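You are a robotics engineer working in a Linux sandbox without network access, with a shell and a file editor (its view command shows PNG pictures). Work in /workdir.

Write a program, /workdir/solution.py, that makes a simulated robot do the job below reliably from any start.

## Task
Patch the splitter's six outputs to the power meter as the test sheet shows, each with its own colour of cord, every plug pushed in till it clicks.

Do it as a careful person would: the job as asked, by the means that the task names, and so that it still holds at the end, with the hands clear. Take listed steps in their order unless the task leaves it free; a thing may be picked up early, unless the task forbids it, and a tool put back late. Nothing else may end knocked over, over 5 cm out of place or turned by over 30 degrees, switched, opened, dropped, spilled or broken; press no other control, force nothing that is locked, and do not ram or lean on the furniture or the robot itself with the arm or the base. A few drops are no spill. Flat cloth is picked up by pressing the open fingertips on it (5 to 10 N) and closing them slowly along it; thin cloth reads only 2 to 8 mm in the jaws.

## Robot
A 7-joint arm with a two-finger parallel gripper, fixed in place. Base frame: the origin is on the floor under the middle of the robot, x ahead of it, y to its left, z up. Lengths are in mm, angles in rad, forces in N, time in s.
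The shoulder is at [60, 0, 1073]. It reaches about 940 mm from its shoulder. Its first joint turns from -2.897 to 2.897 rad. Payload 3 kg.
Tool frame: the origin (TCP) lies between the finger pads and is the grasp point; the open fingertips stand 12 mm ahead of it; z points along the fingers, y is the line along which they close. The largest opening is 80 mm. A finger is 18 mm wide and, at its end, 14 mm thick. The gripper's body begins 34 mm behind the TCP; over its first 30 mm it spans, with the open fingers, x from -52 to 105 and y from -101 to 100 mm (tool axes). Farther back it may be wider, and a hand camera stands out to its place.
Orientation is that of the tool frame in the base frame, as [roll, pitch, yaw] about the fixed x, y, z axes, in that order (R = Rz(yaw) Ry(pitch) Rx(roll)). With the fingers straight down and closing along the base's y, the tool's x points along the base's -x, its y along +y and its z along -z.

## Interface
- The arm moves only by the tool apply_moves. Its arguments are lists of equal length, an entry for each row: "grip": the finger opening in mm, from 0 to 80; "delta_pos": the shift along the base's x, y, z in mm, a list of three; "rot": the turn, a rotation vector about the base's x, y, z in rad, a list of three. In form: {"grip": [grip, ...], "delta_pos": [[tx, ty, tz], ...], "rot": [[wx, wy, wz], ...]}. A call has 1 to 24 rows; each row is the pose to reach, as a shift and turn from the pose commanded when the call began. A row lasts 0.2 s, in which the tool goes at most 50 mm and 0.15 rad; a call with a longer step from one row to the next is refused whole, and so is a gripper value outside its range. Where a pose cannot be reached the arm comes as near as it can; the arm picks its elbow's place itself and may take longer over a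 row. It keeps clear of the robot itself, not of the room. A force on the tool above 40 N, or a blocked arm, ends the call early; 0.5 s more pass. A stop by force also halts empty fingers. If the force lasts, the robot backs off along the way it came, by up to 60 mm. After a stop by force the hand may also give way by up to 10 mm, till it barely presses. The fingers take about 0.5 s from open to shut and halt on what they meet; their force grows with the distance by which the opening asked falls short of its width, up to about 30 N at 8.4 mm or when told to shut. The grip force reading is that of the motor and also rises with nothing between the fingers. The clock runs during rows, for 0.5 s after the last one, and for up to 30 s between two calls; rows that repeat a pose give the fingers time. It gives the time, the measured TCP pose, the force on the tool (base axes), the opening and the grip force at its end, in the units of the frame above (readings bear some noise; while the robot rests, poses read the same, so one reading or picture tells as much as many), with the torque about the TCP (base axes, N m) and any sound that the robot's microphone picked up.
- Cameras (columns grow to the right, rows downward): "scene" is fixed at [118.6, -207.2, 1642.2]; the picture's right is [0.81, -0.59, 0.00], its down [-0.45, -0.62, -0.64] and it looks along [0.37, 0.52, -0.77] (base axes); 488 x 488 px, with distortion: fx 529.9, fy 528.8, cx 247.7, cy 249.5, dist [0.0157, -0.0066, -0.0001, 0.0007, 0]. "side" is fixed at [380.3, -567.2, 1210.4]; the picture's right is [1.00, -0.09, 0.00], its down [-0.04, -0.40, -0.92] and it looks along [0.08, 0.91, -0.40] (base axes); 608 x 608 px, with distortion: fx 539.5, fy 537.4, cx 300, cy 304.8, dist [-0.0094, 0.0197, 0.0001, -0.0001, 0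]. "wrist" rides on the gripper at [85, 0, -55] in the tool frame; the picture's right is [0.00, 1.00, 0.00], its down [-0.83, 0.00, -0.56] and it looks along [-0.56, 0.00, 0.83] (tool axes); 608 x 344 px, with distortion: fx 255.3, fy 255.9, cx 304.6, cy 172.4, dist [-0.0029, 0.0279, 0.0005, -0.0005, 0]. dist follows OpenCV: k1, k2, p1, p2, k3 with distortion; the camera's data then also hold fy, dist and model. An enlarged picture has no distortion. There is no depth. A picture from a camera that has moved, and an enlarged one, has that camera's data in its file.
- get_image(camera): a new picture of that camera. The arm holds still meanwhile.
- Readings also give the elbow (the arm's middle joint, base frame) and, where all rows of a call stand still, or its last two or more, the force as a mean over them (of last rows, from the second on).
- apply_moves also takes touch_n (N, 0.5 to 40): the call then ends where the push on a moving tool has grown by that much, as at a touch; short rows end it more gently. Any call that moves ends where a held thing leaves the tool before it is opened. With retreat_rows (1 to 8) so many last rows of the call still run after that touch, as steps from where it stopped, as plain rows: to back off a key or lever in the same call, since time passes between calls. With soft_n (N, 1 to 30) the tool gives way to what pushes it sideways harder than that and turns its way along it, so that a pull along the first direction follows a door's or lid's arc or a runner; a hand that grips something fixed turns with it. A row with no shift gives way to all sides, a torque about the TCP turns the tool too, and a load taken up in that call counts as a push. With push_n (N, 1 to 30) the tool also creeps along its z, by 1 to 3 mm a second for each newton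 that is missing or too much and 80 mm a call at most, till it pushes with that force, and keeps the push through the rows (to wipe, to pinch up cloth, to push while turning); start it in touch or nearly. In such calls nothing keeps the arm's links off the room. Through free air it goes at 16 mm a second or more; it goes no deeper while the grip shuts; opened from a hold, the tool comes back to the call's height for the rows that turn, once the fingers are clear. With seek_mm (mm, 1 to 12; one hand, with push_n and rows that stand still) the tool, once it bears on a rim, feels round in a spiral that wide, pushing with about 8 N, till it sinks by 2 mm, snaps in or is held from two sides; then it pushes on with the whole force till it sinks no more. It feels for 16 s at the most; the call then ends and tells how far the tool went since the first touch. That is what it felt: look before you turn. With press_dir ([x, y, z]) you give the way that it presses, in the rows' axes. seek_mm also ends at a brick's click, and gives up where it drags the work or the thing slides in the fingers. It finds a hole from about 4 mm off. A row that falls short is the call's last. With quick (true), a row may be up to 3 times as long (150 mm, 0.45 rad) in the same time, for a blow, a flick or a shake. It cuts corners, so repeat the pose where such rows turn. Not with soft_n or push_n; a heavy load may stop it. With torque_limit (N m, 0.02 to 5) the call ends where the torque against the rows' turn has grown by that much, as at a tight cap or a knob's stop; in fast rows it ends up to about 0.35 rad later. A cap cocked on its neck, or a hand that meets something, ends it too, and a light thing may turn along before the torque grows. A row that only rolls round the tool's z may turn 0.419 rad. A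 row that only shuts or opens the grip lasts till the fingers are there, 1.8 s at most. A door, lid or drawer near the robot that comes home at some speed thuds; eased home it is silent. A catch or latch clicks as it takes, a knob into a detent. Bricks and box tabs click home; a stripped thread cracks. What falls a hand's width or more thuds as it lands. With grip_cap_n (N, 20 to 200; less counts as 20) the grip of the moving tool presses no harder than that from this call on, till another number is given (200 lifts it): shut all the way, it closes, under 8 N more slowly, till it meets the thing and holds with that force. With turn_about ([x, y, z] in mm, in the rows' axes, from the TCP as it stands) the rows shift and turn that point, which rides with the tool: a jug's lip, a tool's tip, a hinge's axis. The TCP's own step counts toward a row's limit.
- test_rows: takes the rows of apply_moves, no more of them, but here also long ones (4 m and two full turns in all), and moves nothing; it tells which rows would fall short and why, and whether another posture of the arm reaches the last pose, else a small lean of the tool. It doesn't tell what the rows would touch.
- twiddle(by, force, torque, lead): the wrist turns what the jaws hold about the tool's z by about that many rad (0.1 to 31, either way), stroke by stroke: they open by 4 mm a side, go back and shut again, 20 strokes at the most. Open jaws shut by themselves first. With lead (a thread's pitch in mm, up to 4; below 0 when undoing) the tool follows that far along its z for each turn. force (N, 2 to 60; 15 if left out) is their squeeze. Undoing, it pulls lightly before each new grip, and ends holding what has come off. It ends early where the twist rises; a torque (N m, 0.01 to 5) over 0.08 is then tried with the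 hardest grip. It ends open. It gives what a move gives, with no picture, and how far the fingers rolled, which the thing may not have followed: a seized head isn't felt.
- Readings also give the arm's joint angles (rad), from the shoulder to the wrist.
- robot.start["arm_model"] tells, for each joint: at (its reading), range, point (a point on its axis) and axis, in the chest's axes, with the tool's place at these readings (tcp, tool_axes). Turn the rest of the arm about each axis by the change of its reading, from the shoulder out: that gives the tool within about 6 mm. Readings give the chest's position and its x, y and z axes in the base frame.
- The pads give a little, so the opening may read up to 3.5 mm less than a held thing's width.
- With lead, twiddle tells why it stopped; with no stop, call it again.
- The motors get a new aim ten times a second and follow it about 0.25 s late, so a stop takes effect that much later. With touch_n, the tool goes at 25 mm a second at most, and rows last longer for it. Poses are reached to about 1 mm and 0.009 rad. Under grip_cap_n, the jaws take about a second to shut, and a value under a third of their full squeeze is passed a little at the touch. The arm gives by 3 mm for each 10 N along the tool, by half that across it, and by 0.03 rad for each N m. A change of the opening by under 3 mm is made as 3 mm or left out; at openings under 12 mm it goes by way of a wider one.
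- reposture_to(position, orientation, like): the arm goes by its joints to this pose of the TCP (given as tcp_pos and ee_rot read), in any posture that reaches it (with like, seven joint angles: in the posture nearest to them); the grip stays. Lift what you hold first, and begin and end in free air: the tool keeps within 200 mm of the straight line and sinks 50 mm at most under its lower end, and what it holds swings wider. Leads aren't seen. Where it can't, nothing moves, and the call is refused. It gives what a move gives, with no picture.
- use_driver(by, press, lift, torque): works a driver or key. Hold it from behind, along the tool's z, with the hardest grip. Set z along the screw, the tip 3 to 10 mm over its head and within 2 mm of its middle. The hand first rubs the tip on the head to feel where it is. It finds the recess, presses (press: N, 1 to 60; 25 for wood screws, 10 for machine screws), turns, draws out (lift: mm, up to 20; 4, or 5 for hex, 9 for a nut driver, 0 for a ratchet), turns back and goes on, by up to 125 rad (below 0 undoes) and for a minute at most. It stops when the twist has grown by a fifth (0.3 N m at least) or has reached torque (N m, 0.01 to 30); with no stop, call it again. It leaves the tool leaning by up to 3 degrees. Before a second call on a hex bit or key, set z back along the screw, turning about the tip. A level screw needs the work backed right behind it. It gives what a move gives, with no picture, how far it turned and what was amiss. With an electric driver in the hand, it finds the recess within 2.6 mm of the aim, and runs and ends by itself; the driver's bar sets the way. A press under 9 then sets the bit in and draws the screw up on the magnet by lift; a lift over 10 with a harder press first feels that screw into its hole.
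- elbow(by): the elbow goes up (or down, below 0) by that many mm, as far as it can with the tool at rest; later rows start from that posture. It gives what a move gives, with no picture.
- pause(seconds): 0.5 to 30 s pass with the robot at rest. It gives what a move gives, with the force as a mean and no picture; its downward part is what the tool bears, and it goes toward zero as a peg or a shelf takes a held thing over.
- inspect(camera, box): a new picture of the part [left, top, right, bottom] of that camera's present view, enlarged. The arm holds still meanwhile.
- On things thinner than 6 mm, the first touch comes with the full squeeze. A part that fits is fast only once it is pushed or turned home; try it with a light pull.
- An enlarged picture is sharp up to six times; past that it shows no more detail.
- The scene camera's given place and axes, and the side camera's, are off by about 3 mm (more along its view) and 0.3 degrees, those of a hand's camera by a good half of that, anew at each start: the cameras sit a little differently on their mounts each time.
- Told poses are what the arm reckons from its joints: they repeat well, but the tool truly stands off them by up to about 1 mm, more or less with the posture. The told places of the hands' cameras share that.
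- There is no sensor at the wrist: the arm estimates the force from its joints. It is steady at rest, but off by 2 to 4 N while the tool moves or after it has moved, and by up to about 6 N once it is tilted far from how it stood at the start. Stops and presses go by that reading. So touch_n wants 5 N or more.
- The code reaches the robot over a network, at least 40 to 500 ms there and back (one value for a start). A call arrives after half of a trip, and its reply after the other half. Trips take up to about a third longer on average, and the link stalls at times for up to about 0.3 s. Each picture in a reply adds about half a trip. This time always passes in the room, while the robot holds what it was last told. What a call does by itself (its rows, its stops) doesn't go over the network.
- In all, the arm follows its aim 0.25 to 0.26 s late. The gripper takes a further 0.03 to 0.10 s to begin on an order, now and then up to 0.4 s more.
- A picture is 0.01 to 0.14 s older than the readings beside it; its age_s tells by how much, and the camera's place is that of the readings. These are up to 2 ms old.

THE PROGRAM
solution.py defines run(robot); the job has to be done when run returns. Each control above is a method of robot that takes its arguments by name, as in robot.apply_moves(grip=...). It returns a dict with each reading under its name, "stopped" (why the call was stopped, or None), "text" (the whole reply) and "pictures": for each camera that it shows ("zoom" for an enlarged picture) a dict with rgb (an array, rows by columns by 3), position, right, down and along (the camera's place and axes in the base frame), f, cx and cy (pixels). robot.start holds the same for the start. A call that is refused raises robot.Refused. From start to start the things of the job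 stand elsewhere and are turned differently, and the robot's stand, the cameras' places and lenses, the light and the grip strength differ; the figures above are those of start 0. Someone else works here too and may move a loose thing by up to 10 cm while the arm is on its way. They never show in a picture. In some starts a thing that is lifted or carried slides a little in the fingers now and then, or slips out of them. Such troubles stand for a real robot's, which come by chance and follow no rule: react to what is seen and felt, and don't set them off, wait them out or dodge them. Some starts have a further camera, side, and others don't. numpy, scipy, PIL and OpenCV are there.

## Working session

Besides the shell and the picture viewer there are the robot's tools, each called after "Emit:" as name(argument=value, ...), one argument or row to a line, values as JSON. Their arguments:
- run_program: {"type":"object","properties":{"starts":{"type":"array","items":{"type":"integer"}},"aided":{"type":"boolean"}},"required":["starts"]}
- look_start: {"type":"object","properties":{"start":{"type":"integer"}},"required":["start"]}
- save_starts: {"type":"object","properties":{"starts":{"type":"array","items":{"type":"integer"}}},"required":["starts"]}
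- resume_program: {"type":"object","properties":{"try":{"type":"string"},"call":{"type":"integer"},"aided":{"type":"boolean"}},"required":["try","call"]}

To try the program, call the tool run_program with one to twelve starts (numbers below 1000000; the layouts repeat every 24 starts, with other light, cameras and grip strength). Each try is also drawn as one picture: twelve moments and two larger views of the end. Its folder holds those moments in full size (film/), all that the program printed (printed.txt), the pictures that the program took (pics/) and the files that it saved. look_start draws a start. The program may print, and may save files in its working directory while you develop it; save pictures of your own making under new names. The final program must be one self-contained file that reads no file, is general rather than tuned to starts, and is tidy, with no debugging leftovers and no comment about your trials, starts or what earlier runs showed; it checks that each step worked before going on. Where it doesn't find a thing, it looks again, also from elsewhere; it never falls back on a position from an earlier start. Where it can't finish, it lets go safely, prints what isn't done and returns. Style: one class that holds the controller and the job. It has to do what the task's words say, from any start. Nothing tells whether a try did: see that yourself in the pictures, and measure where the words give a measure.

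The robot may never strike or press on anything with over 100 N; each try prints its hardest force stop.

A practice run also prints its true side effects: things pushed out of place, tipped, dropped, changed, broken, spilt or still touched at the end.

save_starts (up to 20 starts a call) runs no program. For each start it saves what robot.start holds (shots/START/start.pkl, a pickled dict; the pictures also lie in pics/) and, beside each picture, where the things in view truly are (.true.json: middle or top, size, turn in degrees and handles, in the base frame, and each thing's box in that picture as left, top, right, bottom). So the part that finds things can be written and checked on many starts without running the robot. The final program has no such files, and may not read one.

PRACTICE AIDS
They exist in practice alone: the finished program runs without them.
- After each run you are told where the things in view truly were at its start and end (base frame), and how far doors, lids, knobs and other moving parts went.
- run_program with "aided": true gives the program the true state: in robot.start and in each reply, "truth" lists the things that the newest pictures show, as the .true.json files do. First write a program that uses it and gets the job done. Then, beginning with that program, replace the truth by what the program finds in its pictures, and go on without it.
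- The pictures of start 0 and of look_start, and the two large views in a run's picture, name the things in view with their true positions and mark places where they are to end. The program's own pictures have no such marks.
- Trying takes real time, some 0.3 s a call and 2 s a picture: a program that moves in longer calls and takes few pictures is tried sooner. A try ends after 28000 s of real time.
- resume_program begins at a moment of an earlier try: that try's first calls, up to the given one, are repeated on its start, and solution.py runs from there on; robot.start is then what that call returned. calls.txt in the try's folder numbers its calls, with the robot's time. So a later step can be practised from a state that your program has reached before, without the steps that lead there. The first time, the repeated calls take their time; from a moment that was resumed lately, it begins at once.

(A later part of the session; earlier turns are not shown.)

```bash
cd /workdir && sed -n 420,860p main.py
```

```text
                box.centre = box.centre + self.attitude(box.heading, self.FACE_LEAN).apply(self.mount)
            self.table = np.mean([box.centre[2] for box in self.boxes]) - self.SOCKET_HEIGHT
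        print('table', round(self.table, 2))  # DBG

    # ------------------------------------------------------------------ the boxes

    @staticmethod
    def greenness(view):
        red, green, blue = view.rgb.transpose(2, 0, 1)
        return np.clip(green - np.maximum(red, blue), -3, 40)

    def fit_row(self, view, centre, heading):
        """Fit the six green socket frames to a picture, beginning at a guess."""
        across, up = (grid.ravel() for grid in np.meshgrid(np.arange(-14.5, 15), np.arange(-10.5, 11)))
        frame = ((abs(across) < 11) & (abs(up) < 5)) | ((abs(across) < 8) & (abs(up) < 7.5))
        frame &= (abs(across) > 5.5) | (abs(up) > 5)
        weights = np.tile(frame / frame.sum() - ~frame / (~frame).sum(), 6) / 6
        across = (across + self.PITCH * (np.arange(6)[:, None] - 2.5)).ravel()
        up = np.tile(up, 6)
        green = self.greenness(view)
        guess = np.append(centre, 100 * heading)
        scale = view.matrix[0, 0] / np.linalg.norm(centre - view.eye)

        def misfit(values):
            points = values[:3] + np.outer(across, self.right(values[3] / 100)) + np.outer(up, UP)
            return -weights @ self.sample(image, self.project(view, points))

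        for blur in (3.0, 0.6):
            image = cv2.GaussianBlur(green, (0, 0), max(blur * scale, 0.6))
            simplex = np.vstack([guess, guess + np.eye(4) * blur * 1.5])
            result = minimize(misfit, guess, method='Nelder-Mead',
                              options={'initial_simplex': simplex, 'xatol': 0.03, 'fatol': 0.003})
            guess = result.x
        box = SimpleNamespace(centre=guess[:3], heading=guess[3] / 100, score=-result.fun)
        between = np.array([self.socket(box, index + 0.5) for index in range(5)])
        box.light = np.median(self.sample(view.rgb.mean(2), self.project(view, between)))
        return box

    def find_rows(self, view):
        """Rows of six sockets in a picture; their pitch gives their distance."""
        green = self.greenness(view)
        spots = cv2.GaussianBlur(green, (0, 0), 2.5) - cv2.GaussianBlur(green, (0, 0), 6)
        rows, columns = np.nonzero(spots == cv2.dilate(spots, np.ones((7, 7), np.uint8)))
        strongest = np.argsort(-spots[rows, columns])[:150]
        rays = self.rays(view, np.c_[columns, rows][strongest])
        rays = rays[rays[:, 2] < -0.2]
        rays /= -rays[:, 2:]
        first, last = (index.ravel() for index in np.indices((len(rays), len(rays))))
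        span = rays[last] - rays[first]
        drop = 5 * self.PITCH / np.maximum(np.linalg.norm(span, axis=1), 1e-6)
        heading = np.arctan2(span[:, 0], -span[:, 1])
        centre = view.eye + (rays[first] + rays[last]) / 2 * drop[:, None]
        facing = np.sum((centre - view.eye) * self.ahead(heading), 1)
        keep = (drop > 120) & (drop < 650) & (facing > 0.25 * drop)
        if self.table is not None:
            keep &= abs(centre[:, 2] - self.table - self.SOCKET_HEIGHT) < 0.12 * drop
        centre, heading = centre[keep], heading[keep]
        score = self.score_rows(view, centre, heading)
        found = []
        for index in np.argsort(-score)[:12]:
            if score[index] > 3.5 and all(self.rows_apart(view, centre[index], box.centre) for box in found):
                found.append(self.fit_row(view, centre[index], heading[index]))
        return [box for box in found if box.score > 3]

    def score_rows(self, view, centres, headings):
        """How clearly six green spots stand out at each of these guesses."""
        stations = self.PITCH * np.arange(-3, 3.1, 0.5)[:, None] + np.outer(np.arange(13) % 2, [-6, 0, 6])
        points = centres[:, None, None] + stations[None, :, :, None] * self.right(headings)[:, None, None]
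        level = self.sample(cv2.GaussianBlur(self.greenness(view), (0, 0), 1.2), self.project(view, points)).mean(2)
        contrast = np.sqrt(np.maximum(level[:, 1::2] - np.maximum(level[:, :-1:2], level[:, 2::2]), 0))
        return contrast.mean(1) + np.sort(contrast, 1)[:, 1]

    def refit(self, view, box):
        """Fit a box's sockets anew, also where it has been shifted or turned."""
        across, depth, turn = (grid.ravel() for grid in np.meshgrid(
            np.arange(-60, 61, 5), np.arange(-42, 43, 6), np.radians(np.arange(-15, 16, 3))))
        centres = box.centre + np.outer(across, self.right(box.heading)) + np.outer(depth, self.ahead(box.heading))
        best = np.argsort(-self.score_rows(view, centres, box.heading + turn))[:3]
        guesses = [(box.centre, box.heading), *zip(centres[best], box.heading + turn[best])]
        return max((self.fit_row(view, *guess) for guess in guesses),
                   key=lambda fit: fit.score - 0.06 * np.linalg.norm(fit.centre - box.centre))

    @staticmethod
    def rows_apart(view, one, other):
        """Whether two row centres lie on clearly different lines of sight."""
        one, other = one - view.eye, other - view.eye
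        return np.linalg.norm(np.cross(one, other)) / np.linalg.norm(one) > 130

    def face_view(self, box):
        """A close picture of a box's front."""
        self.grip = 80.0
        self.travel(box.centre - self.ahead(box.heading) * 85 + UP * 100, box.heading, self.FACE_LEAN)
        return self.picture()

    def measure_box(self, guess):
        """Measure a box that was seen from afar."""
        view = self.face_view(guess)
        fits = [self.fit_row(view, box.centre, box.heading) for box in (guess, *self.find_rows(view))
                if np.linalg.norm(box.centre - guess.centre) < 150]
        return max(fits, key=lambda fit: fit.score)

    def remeasure(self, box):
        """Bring a box's place up to date; returns the picture of its front."""
        for across, depth in ((0, 0), (0, -40), (0, 40), (70, 0), (-70, 0)):
            guess = SimpleNamespace(heading=box.heading, centre=(
                box.centre + self.right(box.heading) * across + self.ahead(box.heading) * depth))
            view = self.face_view(guess)
            fit = self.refit(view, guess)
            if fit.score > 4:
                box.centre, box.heading = fit.centre, fit.heading
                print('remeasured', box.centre.round(1), np.degrees(box.heading).round(1), round(fit.score, 1), 'moved', np.linalg.norm((self.box_middle(box) - box.origin)[:2]).round(1))  # DBG
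                return view
        raise RuntimeError('a box was lost from sight')

    def locate_boxes(self):
        """Look round from above for the two boxes, beginning where the scene camera points."""
        scene = self.robot.start['pictures']['scene']
        drop = scene['position'][2] - (self.SHOULDER[2] - 300)
        middle = self.azimuth(np.array(scene['position']) - np.array(scene['along']) * drop / scene['along'][2])
        found = []
        for offset, reach in ((0, 400), (0.35, 330), (-0.35, 330), (0, 500), (0.9, 400), (-0.9, 400)):
            start, swing = self.azimuth(self.pos), self.wrap(middle + offset - self.azimuth(self.pos))
            for share in np.linspace(0, 1, int(abs(swing) / 0.7) + 2)[1:]:
                azimuth = start + share * swing
                self.move(self.SHOULDER + self.ahead(azimuth) * reach + UP * 50, azimuth, 0.0)
            view = self.picture()
            if self.gains is None:
                self.gains = view.gains
            for guess in self.find_rows(view):
                if any(np.linalg.norm(guess.centre - box.centre) < 200 for box in found):
                    continue
                box = self.measure_box(guess)
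                if box.score > 7:
                    found.append(box)
                    self.table = np.mean([box.centre[2] for box in found]) - self.SOCKET_HEIGHT
            if len(found) >= 2:
                self.boxes = sorted(sorted(found, key=lambda box: -box.score)[:2], key=lambda box: box.light)
                for box in self.boxes: print('box', box.centre.round(1), np.degrees(box.heading).round(1), round(box.score, 1))  # DBG
                return
        raise RuntimeError('the splitter and the meter were not found')

    def note_places(self):
        """Remember where the boxes stand before anything is touched."""
        for box in self.boxes:
            box.origin = self.box_middle(box)
        self.backdrop = self.work_point(-self.FREE_DEPTH, 0), self.ahead(self.work_heading())

    def box_middle(self, box):
        return box.centre + self.ahead(box.heading) * self.BOX_DEPTH / 2

    def displacement(self, end, pose):
        """How far the middle of a box in that pose lies from where it was found."""
        return (self.box_middle(pose) - self.boxes[end].origin) * [1, 1, 0]

    def proudness(self, box, neighbour, sockets=range(6)):
        """How far the neighbour stands ahead of a box's front, within the hand's width of these sockets."""
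        depth, across = self.on_box(box, neighbour.centre + np.outer(
            np.linspace(-0.5, 0.5, 66) * self.BOX_WIDTH, self.right(neighbour.heading)))
        near = abs(across[:, None] - self.PITCH * (np.array(sockets) - 2.5)).min(1) < 106
        return np.max(-depth[near], initial=-np.inf)

    def has_room(self, colour, end):
        """Whether the neighbouring box leaves the hand room at a socket."""
        return self.proudness(self.boxes[end], self.boxes[1 - end], [self.sheet[colour][end]]) < self.PROUD_LIMIT + 3

    def plan_nudge(self, box, neighbour):
        """Where to push a box's front, and how far, to line it up with the least shift of its middle."""
        inward = np.sign((neighbour.centre - box.centre) @ self.right(box.heading))
        plans = []
        for across in inward * self.PITCH * np.arange(-1, 4):
            arm = self.right(box.heading) * across
            for push in np.arange(3.0, 70.0, 2.0):
                heading = box.heading + push * across / (134 ** 2 + across ** 2)
                moved = SimpleNamespace(heading=heading, centre=(
                    box.centre + arm + self.ahead(box.heading) * push - self.right(heading) * across))
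                shift = np.linalg.norm(self.box_middle(moved) - box.origin)
                proud = max(self.proudness(neighbour, moved), self.proudness(moved, neighbour))
                if shift < self.NUDGE_LIMIT:
                    plans.append((10 * max(proud - self.PROUD_LIMIT + 4, 0) + shift, across, push))
        return min(plans)[1:] if plans else None

    def nudge(self, box, across, push):
        """Push a box's front back with the open fingertips."""
        forward = self.ahead(box.heading)
        touch = box.centre + self.right(box.heading) * across - forward * 14 + UP * 22
        self.grip = 60.0
        if self.come_over(touch - forward * 30, box.heading, self.LEAN):
            self.move(touch - forward * 30)
            self.move(touch + forward * 5, step=3, touch_n=5)
            self.move(self.pos + forward * (push + 7), step=2, touch_n=32)
            self.move(self.pos - forward * 40)
            box.centre = box.centre + forward * push / 2
            self.remeasure(box)

    def make_room(self):
        """Line the boxes up where one would keep the hand from the other's inner sockets."""
        for _ in range(3):
            end = max((0, 1), key=lambda end: self.proudness(self.boxes[1 - end], self.boxes[end]))
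            box, neighbour = self.boxes[end], self.boxes[1 - end]
            proud = self.proudness(neighbour, box)
            waiting = [colour for colour in self.sheet if (colour, 1 - end) not in self.plugged]
            if proud < self.PROUD_LIMIT or self.snags[end] or not waiting:
                return
            plan = self.plan_nudge(box, neighbour)
            print('proud', round(proud, 1), plan)  # DBG
            if plan:
                self.nudge(box, *plan)
                continue
            if not all(self.has_room(colour, 1 - end) for colour in waiting):
                self.swing_forward(1 - end, -self.outer_side(1 - end), lambda pose: min(
                    self.proudness(pose, box) - 7, self.NUDGE_LIMIT - np.linalg.norm(self.displacement(1 - end, pose))))
            return

    # ------------------------------------------------------------------ the test sheet

    @staticmethod
    def against_paper(view):
        """A picture of the sheet, given against the white of its paper."""
        size = int(view.matrix[0, 0] / 26) * 2 + 1
        paper = cv2.morphologyEx(cv2.blur(view.rgb.min(2), (3, 3)), cv2.MORPH_CLOSE, np.ones((size, size), np.uint8))
        return view.rgb / np.maximum(paper, 60)[..., None]

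    @staticmethod
    def find_bars(ink):
        """The left and right ends of the six bars in an upside-down mask of ink, top row first, or None."""
        for step, length in ((cv2.MORPH_CLOSE, 5), (cv2.MORPH_OPEN, 17)):
            ink = cv2.morphologyEx(np.uint8(ink), step, np.ones((1, length), np.uint8))
        _, labels, stats, centres = cv2.connectedComponentsWithStats(ink)
        width = stats[:, cv2.CC_STAT_WIDTH]
        wide = np.nonzero((width > 55) & (width < 150) & (stats[:, cv2.CC_STAT_HEIGHT] < 0.3 * width))[0]
        for one in wide:
            stack = wide[(abs(centres[wide, 0] - centres[one, 0]) < 14) & (abs(width[wide] / width[one] - 1) < 0.2)]
            stack = stack[np.argsort(-centres[stack, 1])]
            for bars in (stack[first:first + 6] for first in range(len(stack) - 5)):
                pitch = -np.diff(centres[bars, 1])
                if np.ptp(pitch) < 0.5 * pitch.mean():
                    pixels = [np.argwhere(labels == bar)[:, ::-1] for bar in bars]
                    return np.array([[bar[abs(bar[:, 0] - end) < 4].mean(0)
                                      for end in (bar[:, 0].max(), bar[:, 0].min())] for bar in pixels])
        return None

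    @staticmethod
    def glyph_likeness(ink, glyph):
        """How well a character matches somewhere in a patch of ink."""
        drawn = cv2.putText(np.zeros((160, 160), np.uint8), glyph, (20, 130), cv2.FONT_HERSHEY_SIMPLEX, 4, 255, 14)
        left, top, wide, high = cv2.boundingRect(drawn)
        drawn = drawn[top:top + high, left:left + wide].astype(np.float32)
        shapes = [cv2.resize(drawn, (round(height * stretch * wide / high), height), interpolation=cv2.INTER_AREA)
                  for height in (19, 21, 23, 25) for stretch in (0.8, 0.95, 1.1)]
        return max(cv2.matchTemplate(ink, cv2.GaussianBlur(np.pad(shape, 3), (0, 0), 1), cv2.TM_CCOEFF_NORMED).max()
                   for shape in shapes)

    def decipher(self, image, bars):
        """Read each bar's colour, output and channel; None if one of them is unclear."""
        plan = np.float32([(end, 30 + 32 * row) for row in range(6) for end in (60, 230)])
        sheet = cv2.warpPerspective(image, cv2.findHomography(bars.reshape(-1, 2), plan)[0], (290, 220))
        rows = [sheet[10 + 32 * row:51 + 32 * row] for row in range(6)]
        labels = [row[12:29, 110:180].reshape(-1, 3) for row in rows]
        tints = self.tints(np.array([label[np.argsort(np.ptp(label, axis=1))[-350:]].mean(0) for label in labels]))
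        scores = [np.transpose(list(tints.values()))]
        for glyphs, columns in (('123456', slice(8, 56)), ('ABCDEF', slice(236, 284))):
            scores.append(np.array([[self.glyph_likeness(1 - row[:, columns].mean(2), glyph) for glyph in glyphs]
                                    for row in rows]))
        picks = [linear_sum_assignment(-score)[1] for score in scores]
        if any(score[range(6), pick].min() < least for score, pick, least in zip(scores, picks, (0.2, 0.7, 0.75))):
            return None
        return {list(tints)[colour]: (output, channel) for colour, output, channel in zip(*picks)}

    def read_sheet(self):
        """Read the sheet that stands behind the boxes, from as many places as it takes."""
        self.grip = 80.0
        for back, across, height in ((210, 0, 430), (150, 0, 400), (180, -70, 450), (180, 70, 380), (260, 0, 450)):
            self.travel(self.work_point(back, across) + UP * height, self.work_heading(), np.radians(40))
            image = self.against_paper(self.picture())
            for level in (0.8, 0.86, 0.73):
                bars = self.find_bars(image.min(2) < level)
                sheet = None if bars is None else self.decipher(image, bars)
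                if sheet:
                    self.sheet = sheet
                    print('sheet:', ', '.join(f'{output + 1} {colour} {"ABCDEF"[channel]}'
                                              for colour, (output, channel) in sheet.items()))
                    return
        raise RuntimeError('the test sheet could not be read')

    # ------------------------------------------------------------------ cords on the table

    def tints(self, rgb):
        """How well each pixel, given against the table's white, matches each colour of cord."""
        red, green, blue = np.moveaxis(rgb, -1, 0)
        hue = np.degrees(np.arctan2(0.866 * (green - blue), red - (green + blue) / 2))
        chroma = np.ptp(rgb, axis=-1)
        tints = {colour: np.minimum(chroma / full, 1) * np.exp(-0.5 * (((hue - mid + 180) % 360 - 180) / width) ** 2)
                 for colour, (mid, width, full) in self.COLOURS.items()}
        bright = np.clip((chroma / np.maximum(1.03 - rgb.min(-1), 0.05) - 0.62) / 0.25, 0, 1)
        tints['orange'] *= bright
        tints['brown'] *= 1 - bright
        return tints

    def open_view(self, view):
        """Mask of the picture that the fingers, the boxes and the seated plugs leave free."""
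        half = self.reply['grip_width'] / 2
        solids = [self.pos + self.rot.apply([(x, side * (half + y), z) for x in (-12, 12) for y, z in (
            (-2, 14), (17, 14), (-2, -30), (30, -30))]) for side in (-1, 1)]
        for box in self.boxes:
            solids.append(np.array([self.at_height(
                box.centre + self.right(box.heading) * side * (self.BOX_WIDTH / 2 + 2) + self.ahead(box.heading) * deep,
                high) for side in (-1, 1) for deep in (-2, self.BOX_DEPTH) for high in (8, self.BOX_HEIGHT + 2)]))
        for colour, end in self.plugged:
            heading = self.boxes[end].heading
            solids.append(np.array([
                self.socket_for(colour, end) + self.right(heading) * side - self.ahead(heading) * out + UP * high
                for side in (-8, 8) for out in (0, self.SEATED_LENGTH) for high in (-8, 7)]))
        mask = np.ones(view.rgb.shape[:2], np.uint8)
        for solid in solids:
            corners = np.clip(self.project(view, solid), -5000, 5000).astype(np.int32)
            cv2.fillConvexPoly(mask, cv2.convexHull(corners), 0)
        return mask.astype(np.float32)

    def chart(self, view, centre, half):
        """A plan of the table round a point, a pixel to the millimetre, sorted by colour of cord."""
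        origin = self.at_height(centre - half, self.PLUG_AXIS)
        grid = (origin, np.eye(3)[0], np.eye(3)[1], (2 * half, 2 * half))
        seen = self.rectify(view, self.open_view(view), *grid) > 0.99
        rgb = cv2.GaussianBlur(self.rectify(view, view.rgb, *grid), (0, 0), 0.6)
        grey = np.where(seen, rgb.mean(2), 180)
        white = cv2.medianBlur(np.clip(grey * 0.8, 30, 255).astype(np.uint8), 35) / np.float32(0.8)
        rgb = np.where(seen[..., None], rgb / white[..., None], 1).astype(np.float32)
        tints = self.tints(rgb)
        # A brown plug's glossy top can be as bright as an orange cord, but not as an orange plug.
        bodies = cv2.morphologyEx(np.uint8(tints['orange'] + tints['brown'] > 0.3), cv2.MORPH_OPEN, np.ones((5, 5)))
        dull = bodies * (cv2.dilate(np.ptp(rgb, axis=2) + 0.6 * rgb.min(2), np.ones((9, 9))) < 0.95)
        tints['brown'] = np.minimum(tints['brown'] + 1.7 * dull * tints['orange'], 1).astype(np.float32)
        tints['orange'] *= 1 - dull
        wires = np.max(list(tints.values()), axis=0) > 0.25
        return SimpleNamespace(origin=origin, eye=view.eye, rgb=rgb, seen=seen, white=white, tints=tints, wires=wires)

    def read_chart(self, chart, layer, points):
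        return self.sample(layer.astype(np.float32, copy=False), (points - chart.origin)[..., :2])

    def match_plug(self, chart, colour, centre, heading):
        """Match a plug's coloured outline near a point; returns the likeness and the best centre."""
        forward, right = self.ahead(heading), self.right(heading)
        sight = (centre - chart.eye) / (chart.eye[2] - centre[2])
        slant = np.array([sight @ forward, sight @ right])
        template = np.zeros((4 * 23, 4 * 67), np.uint8)
        for outline, half_height in ((((-3, 4.5), (17, 4.5)), 4), (((-25, 2), (-3, 3.5)), 1), (((-40, 1.5), (-25, 1.5)), 0)):
            corners = [np.array([along + 35.5, side * wide + 11.5]) + level * half_height * slant
                       for along, wide in outline for side in (-1, 1) for level in (-1, 1)]
            cv2.fillConvexPoly(template, cv2.convexHull(np.round(np.array(corners) * 4 - 0.5).astype(np.int32)), 255)
        template = cv2.GaussianBlur(cv2.resize(template, (67, 23), interpolation=cv2.INTER_AREA) / np.float32(255),
                                    (0, 0), 0.9)
        corner = centre - forward * 51 - right * 16 - chart.origin
        patch = cv2.warpAffine(chart.tints[colour], np.c_[forward[:2], right[:2], corner[:2]], (99, 33),
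                               flags=cv2.INTER_LINEAR | cv2.WARP_INVERSE_MAP)
        likeness = np.nan_to_num(cv2.matchTemplate(patch, template, cv2.TM_CCOEFF_NORMED))
        row, column = np.unravel_index(likeness.argmax(), likeness.shape)
        return likeness[row, column], centre + forward * (column - 16) + right * (row - 5)

    def find_plugs(self, chart):
        """The plugs that lie in a chart."""
        plugs = []
        for colour, tint in chart.tints.items():
            solid = cv2.GaussianBlur(tint, (0, 0), 3.5)
            rows, columns = np.nonzero((solid > 0.4) & (solid == cv2.dilate(solid, np.ones((19, 19), np.uint8))))
            for index in np.argsort(-solid[rows, columns])[:14]:
                centre = chart.origin + [columns[index], rows[index], 0]
                heading = 0.0
                for turns in (np.arange(0, 360, 10), np.arange(-6, 7, 2), (-1, 0, 1)):
                    fits = [(*self.match_plug(chart, colour, centre, heading + turn), heading + turn)
                            for turn in np.radians(turns)]
                    likeness, centre, heading = max(fits, key=lambda fit: fit[0])
                plug = SimpleNamespace(colour=colour, centre=centre, heading=self.wrap(heading), likeness=likeness,
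                                       chart=chart)
                body = self.read_chart(chart, tint, self.patch(centre, heading, (0, 14), (0, 2))).mean()
                nose = self.read_chart(chart, tint, self.patch(centre, heading, (21, 26), (0, 2))).mean()
                around = self.patch(centre, heading, (-22, 26), (0, 7))
                if (likeness > 0.62 and body > 0.4 and nose < 0.6 * body
                        and self.read_chart(chart, chart.seen, around).mean() > 0.9
                        and self.read_chart(chart, chart.white, around).mean() > 90):
                    plugs.append(plug)
        return sorted(plugs, key=lambda plug: -plug.likeness)

    def patch(self, centre, heading, along, across):
        """Points a millimetre apart within a range along a line and a range on both sides of it."""
        sides = np.arange(across[0], across[1] + 0.5)
        along, across = np.meshgrid(np.arange(along[0], along[1] + 0.5), np.append(-sides[::-1], sides))
        return centre + along[..., None] * self.ahead(heading) + across[..., None] * self.right(heading)

    def open_ends(self, colour):
        return [end for end in (0, 1) if (colour, end) not in self.plugged]

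    def missing(self):
        """How many plugs are neither seated nor seen."""
        return 2 * len(self.sheet) - len(self.plugged) - len(self.loose)

    def table_margin(self, point):
        """How far a point lies inside the table's edge."""
        return np.inf if self.area is None else cv2.pointPolygonTest(self.area, (point[0], point[1]), True)

    def outline_table(self, charts):
        corners = [self.socket(box, index)[:2] for box in self.boxes for index in (-1, 6)]
        for chart in charts:
            top = cv2.morphologyEx(np.uint8(chart.seen & (chart.white > 158)), cv2.MORPH_OPEN, np.ones((21, 21)))
            outlines = cv2.findContours(top, cv2.RETR_EXTERNAL, cv2.CHAIN_APPROX_SIMPLE)[0]
            if outlines:
                corners += list(max(outlines, key=cv2.contourArea)[:, 0] + chart.origin[:2])
        self.area = cv2.convexHull(np.float32(corners))

    def is_credible(self, plug):
        """A doubtful outline counts only where a plug is expected, or when nothing better is left."""
        misses = sum(np.linalg.norm(plug.centre - place) < 10 for place in self.misses)
        if plug.likeness < 0.95 and (self.table_margin(plug.centre) < -5 or misses > 1):
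            return False
        for old in self.loose:
            distance = np.linalg.norm(old.centre - plug.centre) if old.colour == plug.colour else np.inf
            if (distance < 8 and abs(self.wrap(old.heading - plug.heading)) < 0.26
                    or distance < 120 and not old.likeness and plug.likeness > 0.78):
                return True
        return plug.likeness > self.least_likeness

    def is_gone(self, chart, plug):
        """Whether a chart shows bare table where a plug lay."""
        body = self.patch(plug.centre, plug.heading, (-3, 17), (0, 3))
        return (self.read_chart(chart, chart.seen, body).min() > 0.9
                and self.read_chart(chart, chart.tints[plug.colour], body).mean() < 0.15)

    def look(self, point, height, heading, half):
        """Chart the table round a point and bring the list of loose plugs up to date."""
        chart = self.chart(self.aim_at(point, height, heading), point, half)
        chart.plugs = [plug for plug in self.find_plugs(chart) if self.is_credible(plug)]
        kept = [plug for plug in self.loose if not self.is_gone(chart, plug) and all(
            other.colour != plug.colour or np.linalg.norm(other.centre - plug.centre) > 25 for other in chart.plugs)]
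        kept.sort(key=lambda plug: -np.linalg.norm(plug.centre - point))
        sure = [plug for plug in chart.plugs if plug.likeness > self.SURE_LIKENESS]
        self.loose = []
        for plug in sure + sorted(kept + chart.plugs[len(sure):], key=lambda plug: -min(plug.likeness, self.SURE_LIKENESS)):
            alike = [other for other in self.loose if other.colour == plug.colour]
            if (len(alike) < len(self.open_ends(plug.colour))
                    and all(np.linalg.norm(plug.centre - other.centre) > 25 for other in alike)
                    and all(np.linalg.norm(plug.centre - other.centre) > 6 for other in self.loose)):
                self.loose.append(plug)
```

```bash
cd /workdir && sed -n 860,1300p main.py
```

```text
                self.loose.append(plug)
        return chart

    def survey(self):
        """Look over the table in front of the boxes till all loose plugs are found."""
        stations = [(170, across, 350, 0.0) for across in (-270, 0, 270)]
        stations += [(20, side * 380, 300, -side * 0.85) for side in (1, -1)]
        stations += [(back, across * side, 250, 0.4 * side) for back, side in ((90, 1), (260, -1))
                     for across in (-390, -130, 130, 390)]
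        charts = []
        for back, across, height, turn in stations:
            if self.area is None and len(charts) == 3:
                self.outline_table(charts)
                self.loose = [plug for plug in self.loose if plug.likeness > 0.95 or self.table_margin(plug.centre) > -5]
            if self.area is not None and not self.missing():
                break
            charts.append(self.look(self.work_point(back, across), height, self.work_heading() + turn, height))
        print('survey', round(self.reply['time']), 'missing', self.missing(), [(plug.colour, *plug.centre[:2].round().astype(int).tolist(), round(np.degrees(plug.heading)), round(float(plug.likeness), 2), round(self.table_margin(plug.centre))) for plug in self.loose])  # DBG

    def trace(self, chart, plug, length=400):
        """Follow a cord from its plug, also where it is hidden; gives its points every 5 mm."""
        tint = np.where(chart.seen, cv2.GaussianBlur(chart.tints[plug.colour], (0, 0), 0.8), 0.1)
        points = plug.centre - np.outer(np.arange(5, 26, 5), self.ahead(plug.heading))
        paths, headings, scores = points[None], np.full((1, 5), plug.heading), np.zeros(1)
        bends = np.radians(np.arange(-18, 19, 6))
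        for _ in range(5, length // 5):
            heading = (headings[:, -1:] + bends).ravel()
            parent = np.repeat(np.arange(len(paths)), len(bends))
            point = paths[parent, -1] - 5 * self.ahead(heading)
            fresh = np.linalg.norm(paths[parent, :-4] - point[:, None], axis=2).min(1) > 6
            score = (scores[:, None] - 1.5 * bends ** 2).ravel() + self.read_chart(chart, tint, point) * fresh
            order = np.argsort(-score)
            cells = np.round(np.c_[point[order, :2] / 1.5, heading[order] * 6])
            best = order[np.sort(np.unique(cells, axis=0, return_index=True)[1])[:250]]
            paths = np.concatenate([paths[parent[best]], point[best, None]], 1)
            headings, scores = np.c_[headings[parent[best]], heading[best]], score[best]
        seen = self.read_chart(chart, chart.seen, paths[0]) > 0.5
        found = seen & (self.read_chart(chart, tint, paths[0]) > 0.12)
        count = np.cumsum(2 * found - seen.astype(int))[::-1].argmax()
        smooth = np.convolve(np.pad(headings[0], (1, 2), mode='edge'), np.ones(4) / 4, 'valid')
        return [SimpleNamespace(distance=5.0 * (index + 1), point=paths[0, index], heading=smooth[index],
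                                found=found[index]) for index in range(len(found) - count)]

    def examine(self, expected):
        """Look closely at a plug; returns it with its surroundings, or None if it is not there."""
        heading = self.work_heading()
        side = np.sign((expected.centre - self.work_point(0, 0)) @ self.right(heading))
        for back, turn in ((0, 0.0), (70, side * 0.5)):
            chart = self.look(expected.centre - self.ahead(heading) * back, 250, heading + turn, 280)
            alike = [plug for plug in self.loose if plug.colour == expected.colour and plug.chart is chart
                     and np.linalg.norm(plug.centre - expected.centre) < 120]
            if alike:
                break
        else:
            alike = [plug for plug in self.loose if plug is expected and plug.chart and plug.likeness > 0.9]
        if not alike:
            print('not there', expected.colour, expected.centre.round(), round(float(expected.likeness), 2))  # DBG
            self.misses.append(expected.centre)
            self.forget(expected)
            return None
        plug = min(alike, key=lambda plug: np.linalg.norm(plug.centre - expected.centre))
        plug.cord = self.trace(plug.chart, plug)
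        plug.others = self.foreign(plug.chart, plug)
        plug.key = plug.colour, self.destination(plug)
        return plug

    def sight_far_cord(self, plug):
        """Note the pieces of a plug's cord that show farther along the boxes' fronts."""
        across = (plug.centre - self.work_point(0, 0)) @ self.right(self.work_heading())
        plug.chart = self.look(self.work_point(90, across - np.copysign(330, across)), 280, self.work_heading(), 280)
        own = cv2.GaussianBlur(plug.chart.tints[plug.colour], (0, 0), 0.8) > 0.3
        points = plug.chart.origin + np.argwhere(own[None])[::15, ::-1]
        plug.cord = [SimpleNamespace(point=point, distance=np.linalg.norm(point - plug.centre), found=True)
                     for point in points]
        plug.others = np.float32(plug.chart.wires & (cv2.dilate(np.uint8(own), np.ones((5, 5))) == 0))

    def forget(self, plug):
        self.loose = [other for other in self.loose if other is not plug]

    def expect_at(self, plug, point):
        """Note where a plug that was moved should lie now."""
        plug.centre, plug.likeness = self.at_height(point, self.PLUG_AXIS), 0.0

    def foreign(self, chart, plug):
        """The chart's cords and plugs, less this plug and its cord."""
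        own = np.zeros(chart.wires.shape, np.uint8)
        line = np.array([plug.centre] + [piece.point for piece in plug.cord])
        cv2.polylines(own, [np.round(line - chart.origin)[:, :2].astype(np.int32)], False, 1, 7)
        body = self.patch(plug.centre, plug.heading, (-18, 22), (0, 7)).reshape(-1, 3)
        cv2.fillConvexPoly(own, cv2.convexHull(np.round(body - chart.origin)[:, :2].astype(np.int32)), 1)
        return (chart.wires & (own == 0)).astype(np.float32)

    def destination(self, plug):
        """The index of the box that a plug is to go into."""
        ends = self.open_ends(plug.colour)
        mates = [other.centre for other in self.loose if other.colour == plug.colour and other is not plug]
        offset = plug.centre - (mates[0] if mates else self.work_point(0, 0))
        return ends[0] if len(ends) == 1 else int(offset @ (self.boxes[1].centre - self.boxes[0].centre) > 0)

    # ------------------------------------------------------------------ bringing a plug within reach

    def clutter(self, plug, centre, heading, along, across):
        """Area of other cords within a patch on each side of a line."""
        values = self.read_chart(plug.chart, plug.others, self.patch(centre, heading, along, across))
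        return values[:len(values) // 2].sum(), values[len(values) // 2:].sum()

    def blockers(self, plug, centre, heading, opening=OPENING):
        """The other plugs that the fingers would come down on."""
        blockers = []
        for other in self.loose:
            offset = other.centre + np.outer(np.arange(-15, 26, 5), self.ahead(other.heading)) - centre
            along, across = offset @ self.ahead(heading), abs(offset @ self.right(heading))
            if other is not plug and np.any((along > -12) & (along < 16) & (across < opening / 2 + 19)):
                blockers.append(other)
        return blockers

    def accessible(self, point, heading, lean=LEAN, margin=5.0):
        pos = self.at_height(point, self.tip_drop(lean))
        return self.in_reach(pos, heading, lean) and self.clearance(pos, heading, lean) > margin

    def is_walled_in(self, plug):
        return self.clearance(self.at_height(plug.centre, self.tip_drop(self.LEAN)), plug.heading, self.LEAN) <= 5

    def is_crossed(self, plug, front=26):
        """Whether another cord runs over or under the plug, up to that far ahead of its centre."""
        return min(self.clutter(plug, plug.centre, plug.heading, (-12, front), (8, 12))) > 5

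    def is_crowded(self, plug):
        return sum(self.clutter(plug, plug.centre, plug.heading, (-10, 8), (8, 25))) > 6

    def may_go(self, plug, point, distance):
        """Whether the cord's place that far from the plug may be brought to a point."""
        spans = [np.linalg.norm(point - self.socket_for(colour, end))
                 for colour, end in self.plugged if colour == plug.colour]
        return distance + max(spans, default=0) < self.CORD_SPAN and self.table_margin(point) > 35

    def list_picks(self, plug):
        """The step that takes a plug straight to its socket, if the hand can get at it."""
        if not self.accessible(plug.centre, plug.heading):
            return []
        cost = 45 * self.is_crossed(plug, 10) + 60 * len(self.blockers(plug, plug.centre, plug.heading))
        return [SimpleNamespace(kind='pick', act=self.plug_in, cost=cost + 150 * (plug.key in self.rolled),
                                distance=0.0, heading=plug.heading, lean=self.LEAN, roll=0.0)]

    def body_hold(self, plug, flip, lean, cost, skew=0.0):
        """A way to take a plug by its body, or None if the hand can't get there."""
        point, heading = plug.centre + self.ahead(plug.heading) * 3, plug.heading + flip + skew
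        opening = self.OPENING + 22 * abs(np.tan(skew))
        if not self.accessible(point, heading, lean, 4):
            return None
        cost += 60 * (abs(skew) + self.is_crossed(plug, 10) + len(self.blockers(plug, point, heading, opening)))
        return SimpleNamespace(kind='body', act=self.relay, cost=cost, distance=-3.0, point=point, along=plug.heading,
                               heading=heading, flip=flip, lean=lean, roll=0.0, opening=opening)

    def list_body_holds(self, plug):
        """The ways to take a plug by its body for laying it elsewhere; askew only if there is no straight one."""
        ways = (0, self.LEAN, 40), (0, self.STEEP, 50), (np.pi, self.LEAN, 70), (np.pi, self.STEEP, 70)
        for skew in np.radians((0, 25, 38, 48)):
            holds = [self.body_hold(plug, *way, turn) for way in ways for turn in {skew, -skew}]
            if any(holds):
                return [hold for hold in holds if hold]
        return []

    def cord_hold(self, plug, piece, skew, flip, lean):
        """A way to pinch a piece of a plug's cord, or None if the hand can't get there."""
        heading, opening = piece.heading + skew + flip, 16 + 9 * abs(np.tan(skew))
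        point = piece.point + self.ahead(heading) * 2 * np.sin(lean)
        if not piece.found or not self.accessible(point, heading, lean, 4):
            return None
        wires = sum(self.clutter(plug, point, heading, (-8, 5), (3, opening / 2 + 15)))
        cost = (20 + piece.distance / 3 + 35 * skew ** 2 + min(6 * wires, 90) + 30 * bool(flip)
                + 100 * len(self.blockers(plug, point, heading, opening)) + 10 * (lean != self.LEAN))
        return SimpleNamespace(kind='cord', act=self.relay, cost=cost, distance=piece.distance, point=point,
                               along=piece.heading, heading=heading, flip=flip, lean=lean, roll=0.0, opening=opening)

    def list_cord_holds(self, plug):
        """The ways to take a plug by its cord for laying it elsewhere."""
        holds = [self.cord_hold(plug, piece, skew, flip, lean) for piece in plug.cord[7:16] + plug.cord[16::2]
                 for skew in np.radians((0, 20, -20, 40, -40, 60, -60))
                 for flip in (0, np.pi) for lean in (self.LEAN, self.STEEP)]
        return [hold for hold in holds if hold]

    def list_rolls(self, plug):
        """The step that tips a plug off its side, first toward the boxes, the next time the other way."""
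        hold = self.body_hold(plug, 0, self.BACK_LEAN, -130)
        if hold is None or plug.key not in self.rolled:
            return []
        roll = np.copysign(self.TIP_ROLL, self.wrap(plug.heading - self.work_heading()))
        hold.kind, hold.act, hold.roll = 'roll', self.turn_over, roll * (-1) ** self.tries[(*plug.key, 'roll')]
        return [hold]

    def list_rakes(self, plug):
        """The places where the shut fingertips can be set down between a box and a plug's cord."""
        line = [SimpleNamespace(distance=-7.0, point=plug.centre + self.ahead(plug.heading) * 7)]
        line += [piece for piece in plug.cord if piece.found]
        points = np.array([piece.point for piece in line])
        widths = np.interp([piece.distance for piece in line], (0, 25), (4.5, 1.5))
        rakes = []
        for piece in line:
            heading = self.nearest_box(piece.point).heading
            beside = abs((points - piece.point) @ self.right(heading)) < 17
            edge = np.max(((points - piece.point) @ self.ahead(heading) + widths)[beside])
            for gap, lean, cost in ((8, self.RAKE_LEAN, 15), (8, self.LEAN, 20), (5, self.LEAN, 30), (2.5, self.LEAN, 60)):
                point = piece.point + self.ahead(heading) * (edge + gap + 2.6)
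                if edge < 25 and self.box_gap(point[None])[0] < 130 and self.accessible(point, heading, lean, 3):
                    cost += min(3 * sum(self.clutter(plug, point, heading, (-4, 8), (0, 14))), 50)
                    rakes.append(SimpleNamespace(
                        kind='rake', act=self.rake, cost=cost + 0.4 * abs(piece.distance - 55), distance=piece.distance,
                        point=point, end=self.end_of_rake(plug, point, heading, piece.distance), heading=heading,
                        lean=lean))
                    break
        return rakes

    def end_of_rake(self, plug, point, heading, distance):
        stroke = np.clip(140 - self.box_gap(point[None])[0] + max(distance - 55, 0), 45, 220)
        while stroke > 30 and not self.may_go(plug, point - self.ahead(heading) * stroke, min(distance, 100)):
            stroke -= 10
        return point - self.ahead(heading) * stroke

    def list_sweeps(self, plug):
        """The strokes of the shut fingertips along a plug's side that push another plug out of the way."""
        sweeps = []
        for other in self.blockers(plug, plug.centre, plug.heading):
            nose = other.centre + self.ahead(other.heading) * self.PLUG_HALF_LENGTH - plug.centre
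            way = -self.ahead(plug.heading) * np.copysign(1, np.cos(other.heading - plug.heading))
            out = self.right(plug.heading) * np.copysign(1, (nose - 17 * self.ahead(other.heading)) @ self.right(plug.heading))
            point, end = plug.centre + out * 20.5 + way * (nose @ way - 20), plug.centre + out * 25 + way * 32
            sweeps += [SimpleNamespace(kind='sweep', act=lambda _, step, other=other: self.rake(other, step),
                                       cost=25 + 10 * flip, distance=0.0, point=point, end=end,
                                       heading=plug.heading + flip, lean=self.STEEP) for flip in (0, np.pi)
                       if all(self.accessible(place, plug.heading + flip, self.STEEP, 4) for place in (point, end))]
        return sweeps

    def list_drags(self, plug):
        """The step that draws a plug from a box with the shut fingertips pressed on it."""
        heading = self.nearest_box(plug.centre).heading
        point = plug.centre + self.ahead(plug.heading) * 7 + self.ahead(heading) * 3.5
        pos = self.at_height(point, self.tip_drop(self.DRAG_LEAN) + 2 * self.PLUG_AXIS)
        if not (self.in_reach(pos, heading, self.DRAG_LEAN) and self.clearance(pos, heading, self.DRAG_LEAN) > 2):
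            return []
        return [SimpleNamespace(kind='drag', act=self.drag, cost=75, distance=0.0, point=pos, heading=heading,
                                lean=self.DRAG_LEAN)]

    def choose_spot(self, plug, hold):
        """Where to bring the hand so that a plug held close lies clear and within reach."""
        chart = plug.chart
        room = cv2.distanceTransform((chart.seen & (plug.others == 0)).astype(np.uint8), cv2.DIST_L2, 3)
        shifts = np.stack(np.meshgrid(np.arange(-200, 201, 10), np.arange(-200, 201, 10), 0), -1).reshape(-1, 3)
        shifts = shifts[self.box_gap(plug.centre + shifts) > 100]
        length = np.linalg.norm(shifts, axis=1)
        spots = []
        for heading in self.work_heading() + np.radians(np.arange(-90, 91, 15)):
            outline = np.array([self.ahead(heading) * along + self.right(heading) * across
                                for along in (-14, -3, 8, 20, 30) for across in (-20, -10, 0, 10, 20)])
            free = self.read_chart(chart, room, (plug.centre + shifts)[:, None] + outline).min(1)
            costs = (length / 4 + np.maximum(shifts @ self.ahead(hold.along), 0) / 2 + 60 * (length < 35)
                     + 25 * abs(self.wrap(heading - hold.along)) + 12 * np.maximum(12 - free, 0) + 100 * (free < 3))
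            spots += [(cost, plug.centre + shift, heading) for cost, shift in zip(costs, shifts)]
        leans = (self.LEAN, self.BACK_LEAN) if plug.key in self.rolled else (self.LEAN,)
        for _, centre, heading in sorted(spots, key=lambda spot: spot[0])[:6000]:
            hand = centre - self.ahead(heading) * hold.distance
            if (self.table_margin(centre) > 60 and 345 < self.radius(centre) < 790
                    and self.may_go(plug, hand, hold.distance)
                    and all(self.accessible(centre, heading, lean, 25) for lean in leans)
                    and self.accessible(hand, heading + hold.flip, hold.lean, 10)
                    and self.clearance(self.at_height(centre, self.TIP_HEIGHT), heading, self.LEAN, hold.roll) > 10):
                return hand, heading + hold.flip
        return None

    def choose_tow(self, plug, hold):
        """Where to bring the hand so that a cord held far from its plug draws it out to the open table."""
        hands = np.array([self.work_point(back, across) for back in range(120, 301, 30) for across in range(-330, 331, 30)])
        offsets = plug.centre - hands
        lengths = np.linalg.norm(offsets, axis=1)
        centres = hands + offsets * np.minimum(hold.distance / lengths, 1)[:, None]
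        costs = (0.3 * np.linalg.norm(hands - hold.point, axis=1) - np.minimum(self.box_gap(centres), 140)
                 - np.minimum(lengths - hold.distance, 90))
        for hand in hands[np.argsort(costs)]:
            if (np.linalg.norm(hand - hold.point) > 40 and self.radius(hand) > 320
                    and self.may_go(plug, hand, hold.distance) and self.accessible(hand, hold.heading, hold.lean, 10)):
                return hand, hold.heading
        return None

    def relay(self, plug, hold):
        """Take a plug or its cord and lay it elsewhere; tells whether the arm could try."""
        towing, by_body = hold.distance > 80, hold.kind != 'cord'
        spot = (self.choose_tow if towing else self.choose_spot)(plug, hold)
        if spot is None:
            return False
        hand, heading = spot
        floor = self.tip_drop(hold.lean)
        self.grip = hold.opening
        print('  relay d', hold.distance, 'cost', round(hold.cost), 'at', hold.point[:2].round(), round(np.degrees(hold.heading)), 'skew', round(np.degrees(self.wrap(hold.heading - hold.along))), 'lean', round(np.degrees(hold.lean)), 'to', hand[:2].round(), round(np.degrees(heading)), hold.kind)  # DBG
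        if not self.come_over(self.at_height(hold.point, floor), hold.heading, hold.lean,
                              [(self.at_height(hand, floor + 5), heading, hold.lean)]):
            return False
        height = self.lower(hold.point, hold.heading, hold.lean, self.OVER_CORDS if by_body else 0)
        print('  height', round(height, 1))  # DBG
        if height > (7 if by_body else 3.5):
            self.rise()
            return True
        self.set_grip(0.0)
        print('  width', self.reply['grip_width'])  # DBG
        arrived = (self.draw_back(hold.along, 45 if self.is_crossed(plug) else 3)
                   and self.convey(self.at_height(hand, floor + 22), heading))
        trail = (plug.centre - self.pos) if towing else self.ahead(self.heading - hold.flip)
        self.expect_at(plug, self.pos + trail * hold.distance / np.linalg.norm(trail))
        if arrived and hold.roll:
            self.tip_over(hold.roll)
            self.rolled.discard(plug.key)
        else:
            self.put_down()
        return True

    def draw_back(self, heading, distance):
        """Lift what the fingers hold just off the table, drawing it back from under what lies on it."""
        back = self.pos - self.ahead(heading) * distance + UP * 6
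        return self.creep(back if self.clearance(back, self.heading, self.lean) > 3 else self.pos + UP * 6)

    def tip_over(self, roll):
        """Stand the held plug up on its boot and let it sink sideways; the bend in its cord keeps it turned."""
        if self.move(self.pos, lean=self.DRAG_LEAN, touch_n=12):
            self.move(self.at_height(self.pos, self.TIP_HEIGHT), roll=roll, touch_n=12)
        print('  tip', self.reply['stopped'], round(np.degrees(self.lean)), round(np.degrees(self.roll)), self.reply['grip_width'])  # DBG
        self.set_grip(40.0)
        self.move(self.at_height(self.pos, self.TRAVEL_HEIGHT), roll=self.roll)
        self.move(self.pos)

    def turn_over(self, plug, hold):
        """Tip a plug over and take it up with the hand rolled the other way; tells whether the arm could try."""
        if not self.relay(plug, hold):
            return False
        plug = self.examine(plug)
        for step in self.list_picks(plug) if plug else ():
            step.roll = -np.copysign(self.GRASP_ROLL, hold.roll)
            self.plug_in(plug, step)
        return True

    def convey(self, goal, heading):
        """Bring what the fingers hold to a pose, by a way that keeps the hand clear."""
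        start, start_heading, lean = self.pos, self.heading, self.lean
        turn = self.turn_between(start, start_heading, goal, heading)
        away = -self.ahead(self.work_heading())
        least = min(self.clearance(start, start_heading, lean) - 1, 6)

        def is_clear(via, part):
            legs = ((start, via, 0, part), (via, goal, part, 1))
            return all(self.clearance(begin + share * (end - begin),
                                      start_heading + turn * (first + share * (last - first)), lean) > least
                       for begin, end, first, last in legs for share in np.linspace(0.1, 1, 10))

        middle = (start + goal) / 2 + UP * 10
        detours = [(middle, 0.5), (start + away * 50 + UP * 20, 0.0), (middle + away * 40 + UP * 25, 0.5),
                   (start + away * 90 + UP * 40, 0.3), (middle + away * 80 + UP * 50, 0.5)]
        via, part = next((detour for detour in detours if is_clear(*detour)),
                         (self.at_height(start, self.TRAVEL_HEIGHT), 0.0))
        return self.creep(via, start_heading + turn * part, lean) and self.creep(goal, heading, lean)

    def put_down(self):
        """Lower what the fingers hold to the table, let go and rise."""
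        floor = self.at_height(self.pos, self.tip_drop(self.lean) + 5)
        if self.clearance(floor, self.heading, self.lean) > 2:
            self.move(floor, step=6, touch_n=7)
        self.set_grip(self.OPENING)
        self.rise()

    def rake(self, plug, step):
        """Set the shut fingertips down by a plug or its cord and push it along; tells whether the arm could try."""
        start, end = (self.at_height(point, self.tip_drop(step.lean)) for point in (step.point, step.end))
        way = (end - start) / np.linalg.norm(end - start)
        print('  ' + step.kind, 'd', step.distance, 'cost', round(step.cost), 'at', start[:2].round(), 'stroke', round(np.linalg.norm(end - start)))  # DBG
        self.grip = 0.0
        if not self.come_over(start, step.heading, step.lean, [(end, step.heading, step.lean)]):
            return False
        height = self.lower(start, step.heading, step.lean)
        print('  height', round(height, 1))  # DBG
        if height < 9:
            if height > 1.8:
                self.rows(np.outer(np.arange(9), way * 2.5) - UP)
            self.creep(end + UP * 0.9)
            self.move(self.pos - way * 4 + UP * 12)
            self.expect_at(plug, plug.centre + (end - start) / 2)
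        self.rise()
        return True

    def drag(self, plug, step):
        """Press on a plug and draw it away from the boxes; tells whether the arm could try."""
        back = -self.ahead(step.heading)
        self.grip = 0.0
        if not self.come_over(step.point, step.heading, self.DRAG_LEAN):
            return False
        height = self.lower(step.point, step.heading, self.DRAG_LEAN)
        print('  drag height', round(height, 1))  # DBG
        if height < 14 and self.may_go(plug, step.point + back * 64, 0):
            self.rows(np.outer(np.arange(1, 17), back * 4), push_n=5, press_dir=(-UP).tolist())
            self.expect_at(plug, plug.centre + back * 30)
        self.rise()
        return True

    # ------------------------------------------------------------------ plugging in

    def holding(self):
        return 6.2 < self.reply['grip_width'] < 9.4

    def staging(self, box, index):
        return self.at_height(self.socket(box, index) - self.ahead(box.heading) * 70, self.CARRY_HEIGHT)

    def grasp(self, plug, high, roll=0.0):
        """Shut the fingers on a plug's body, unless they come down on something; returns their opening."""
        height = self.lower(plug.centre - self.ahead(plug.heading) * (0 if high or roll else 3), plug.heading,
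                            self.LEAN, self.OVER_CORDS if high else 0, roll)
        width = self.set_grip(0.0) if height < self.OVER_CORDS + 1.6 else self.grip
        print('  pick', 'high' if high else 'deep', round(height, 1), width, 'table', round(self.table, 1), roll or '')  # DBG
        return width

    def pick(self, plug, roll):
        """Take a plug by its body, with the hand rolled if it stands on an edge; returns how it is held, or None."""
        floor = self.at_height(plug.centre, self.tip_drop(self.LEAN))
        rolls = [side for side in (self.GRASP_ROLL, -self.GRASP_ROLL)
                 if self.clearance(floor, plug.heading, self.LEAN, side) > 5]
        if roll in rolls:
            self.grip = self.NARROW
            width = self.grasp(plug, False, roll)
        else:
            width = self.grasp(plug, self.is_crowded(plug) or self.is_crossed(plug))
        for other in rolls if 9.4 <= width < 11.5 else ():
            if not self.holding() and other != roll:
                self.set_grip(self.NARROW)
                width = self.grasp(plug, False, other)
        if not self.holding():
            if width < 6:
                self.misses.append(plug.centre)
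        elif width < np.median(self.widths) - 0.45 - abs(self.roll) and self.tries[(*plug.key, 'roll')] % 4 < 3:
            self.rolled.add(plug.key)
        else:
            return SimpleNamespace(
                nose=self.PLUG_HALF_LENGTH - (self.pos - plug.centre) @ self.ahead(plug.heading), width=width,
                level=self.pos[2] + self.SOCKET_HEIGHT - self.PLUG_AXIS + 0.2 - 5 * abs(self.roll))
        self.set_grip(self.OPENING)
        self.rise()
        return None
```

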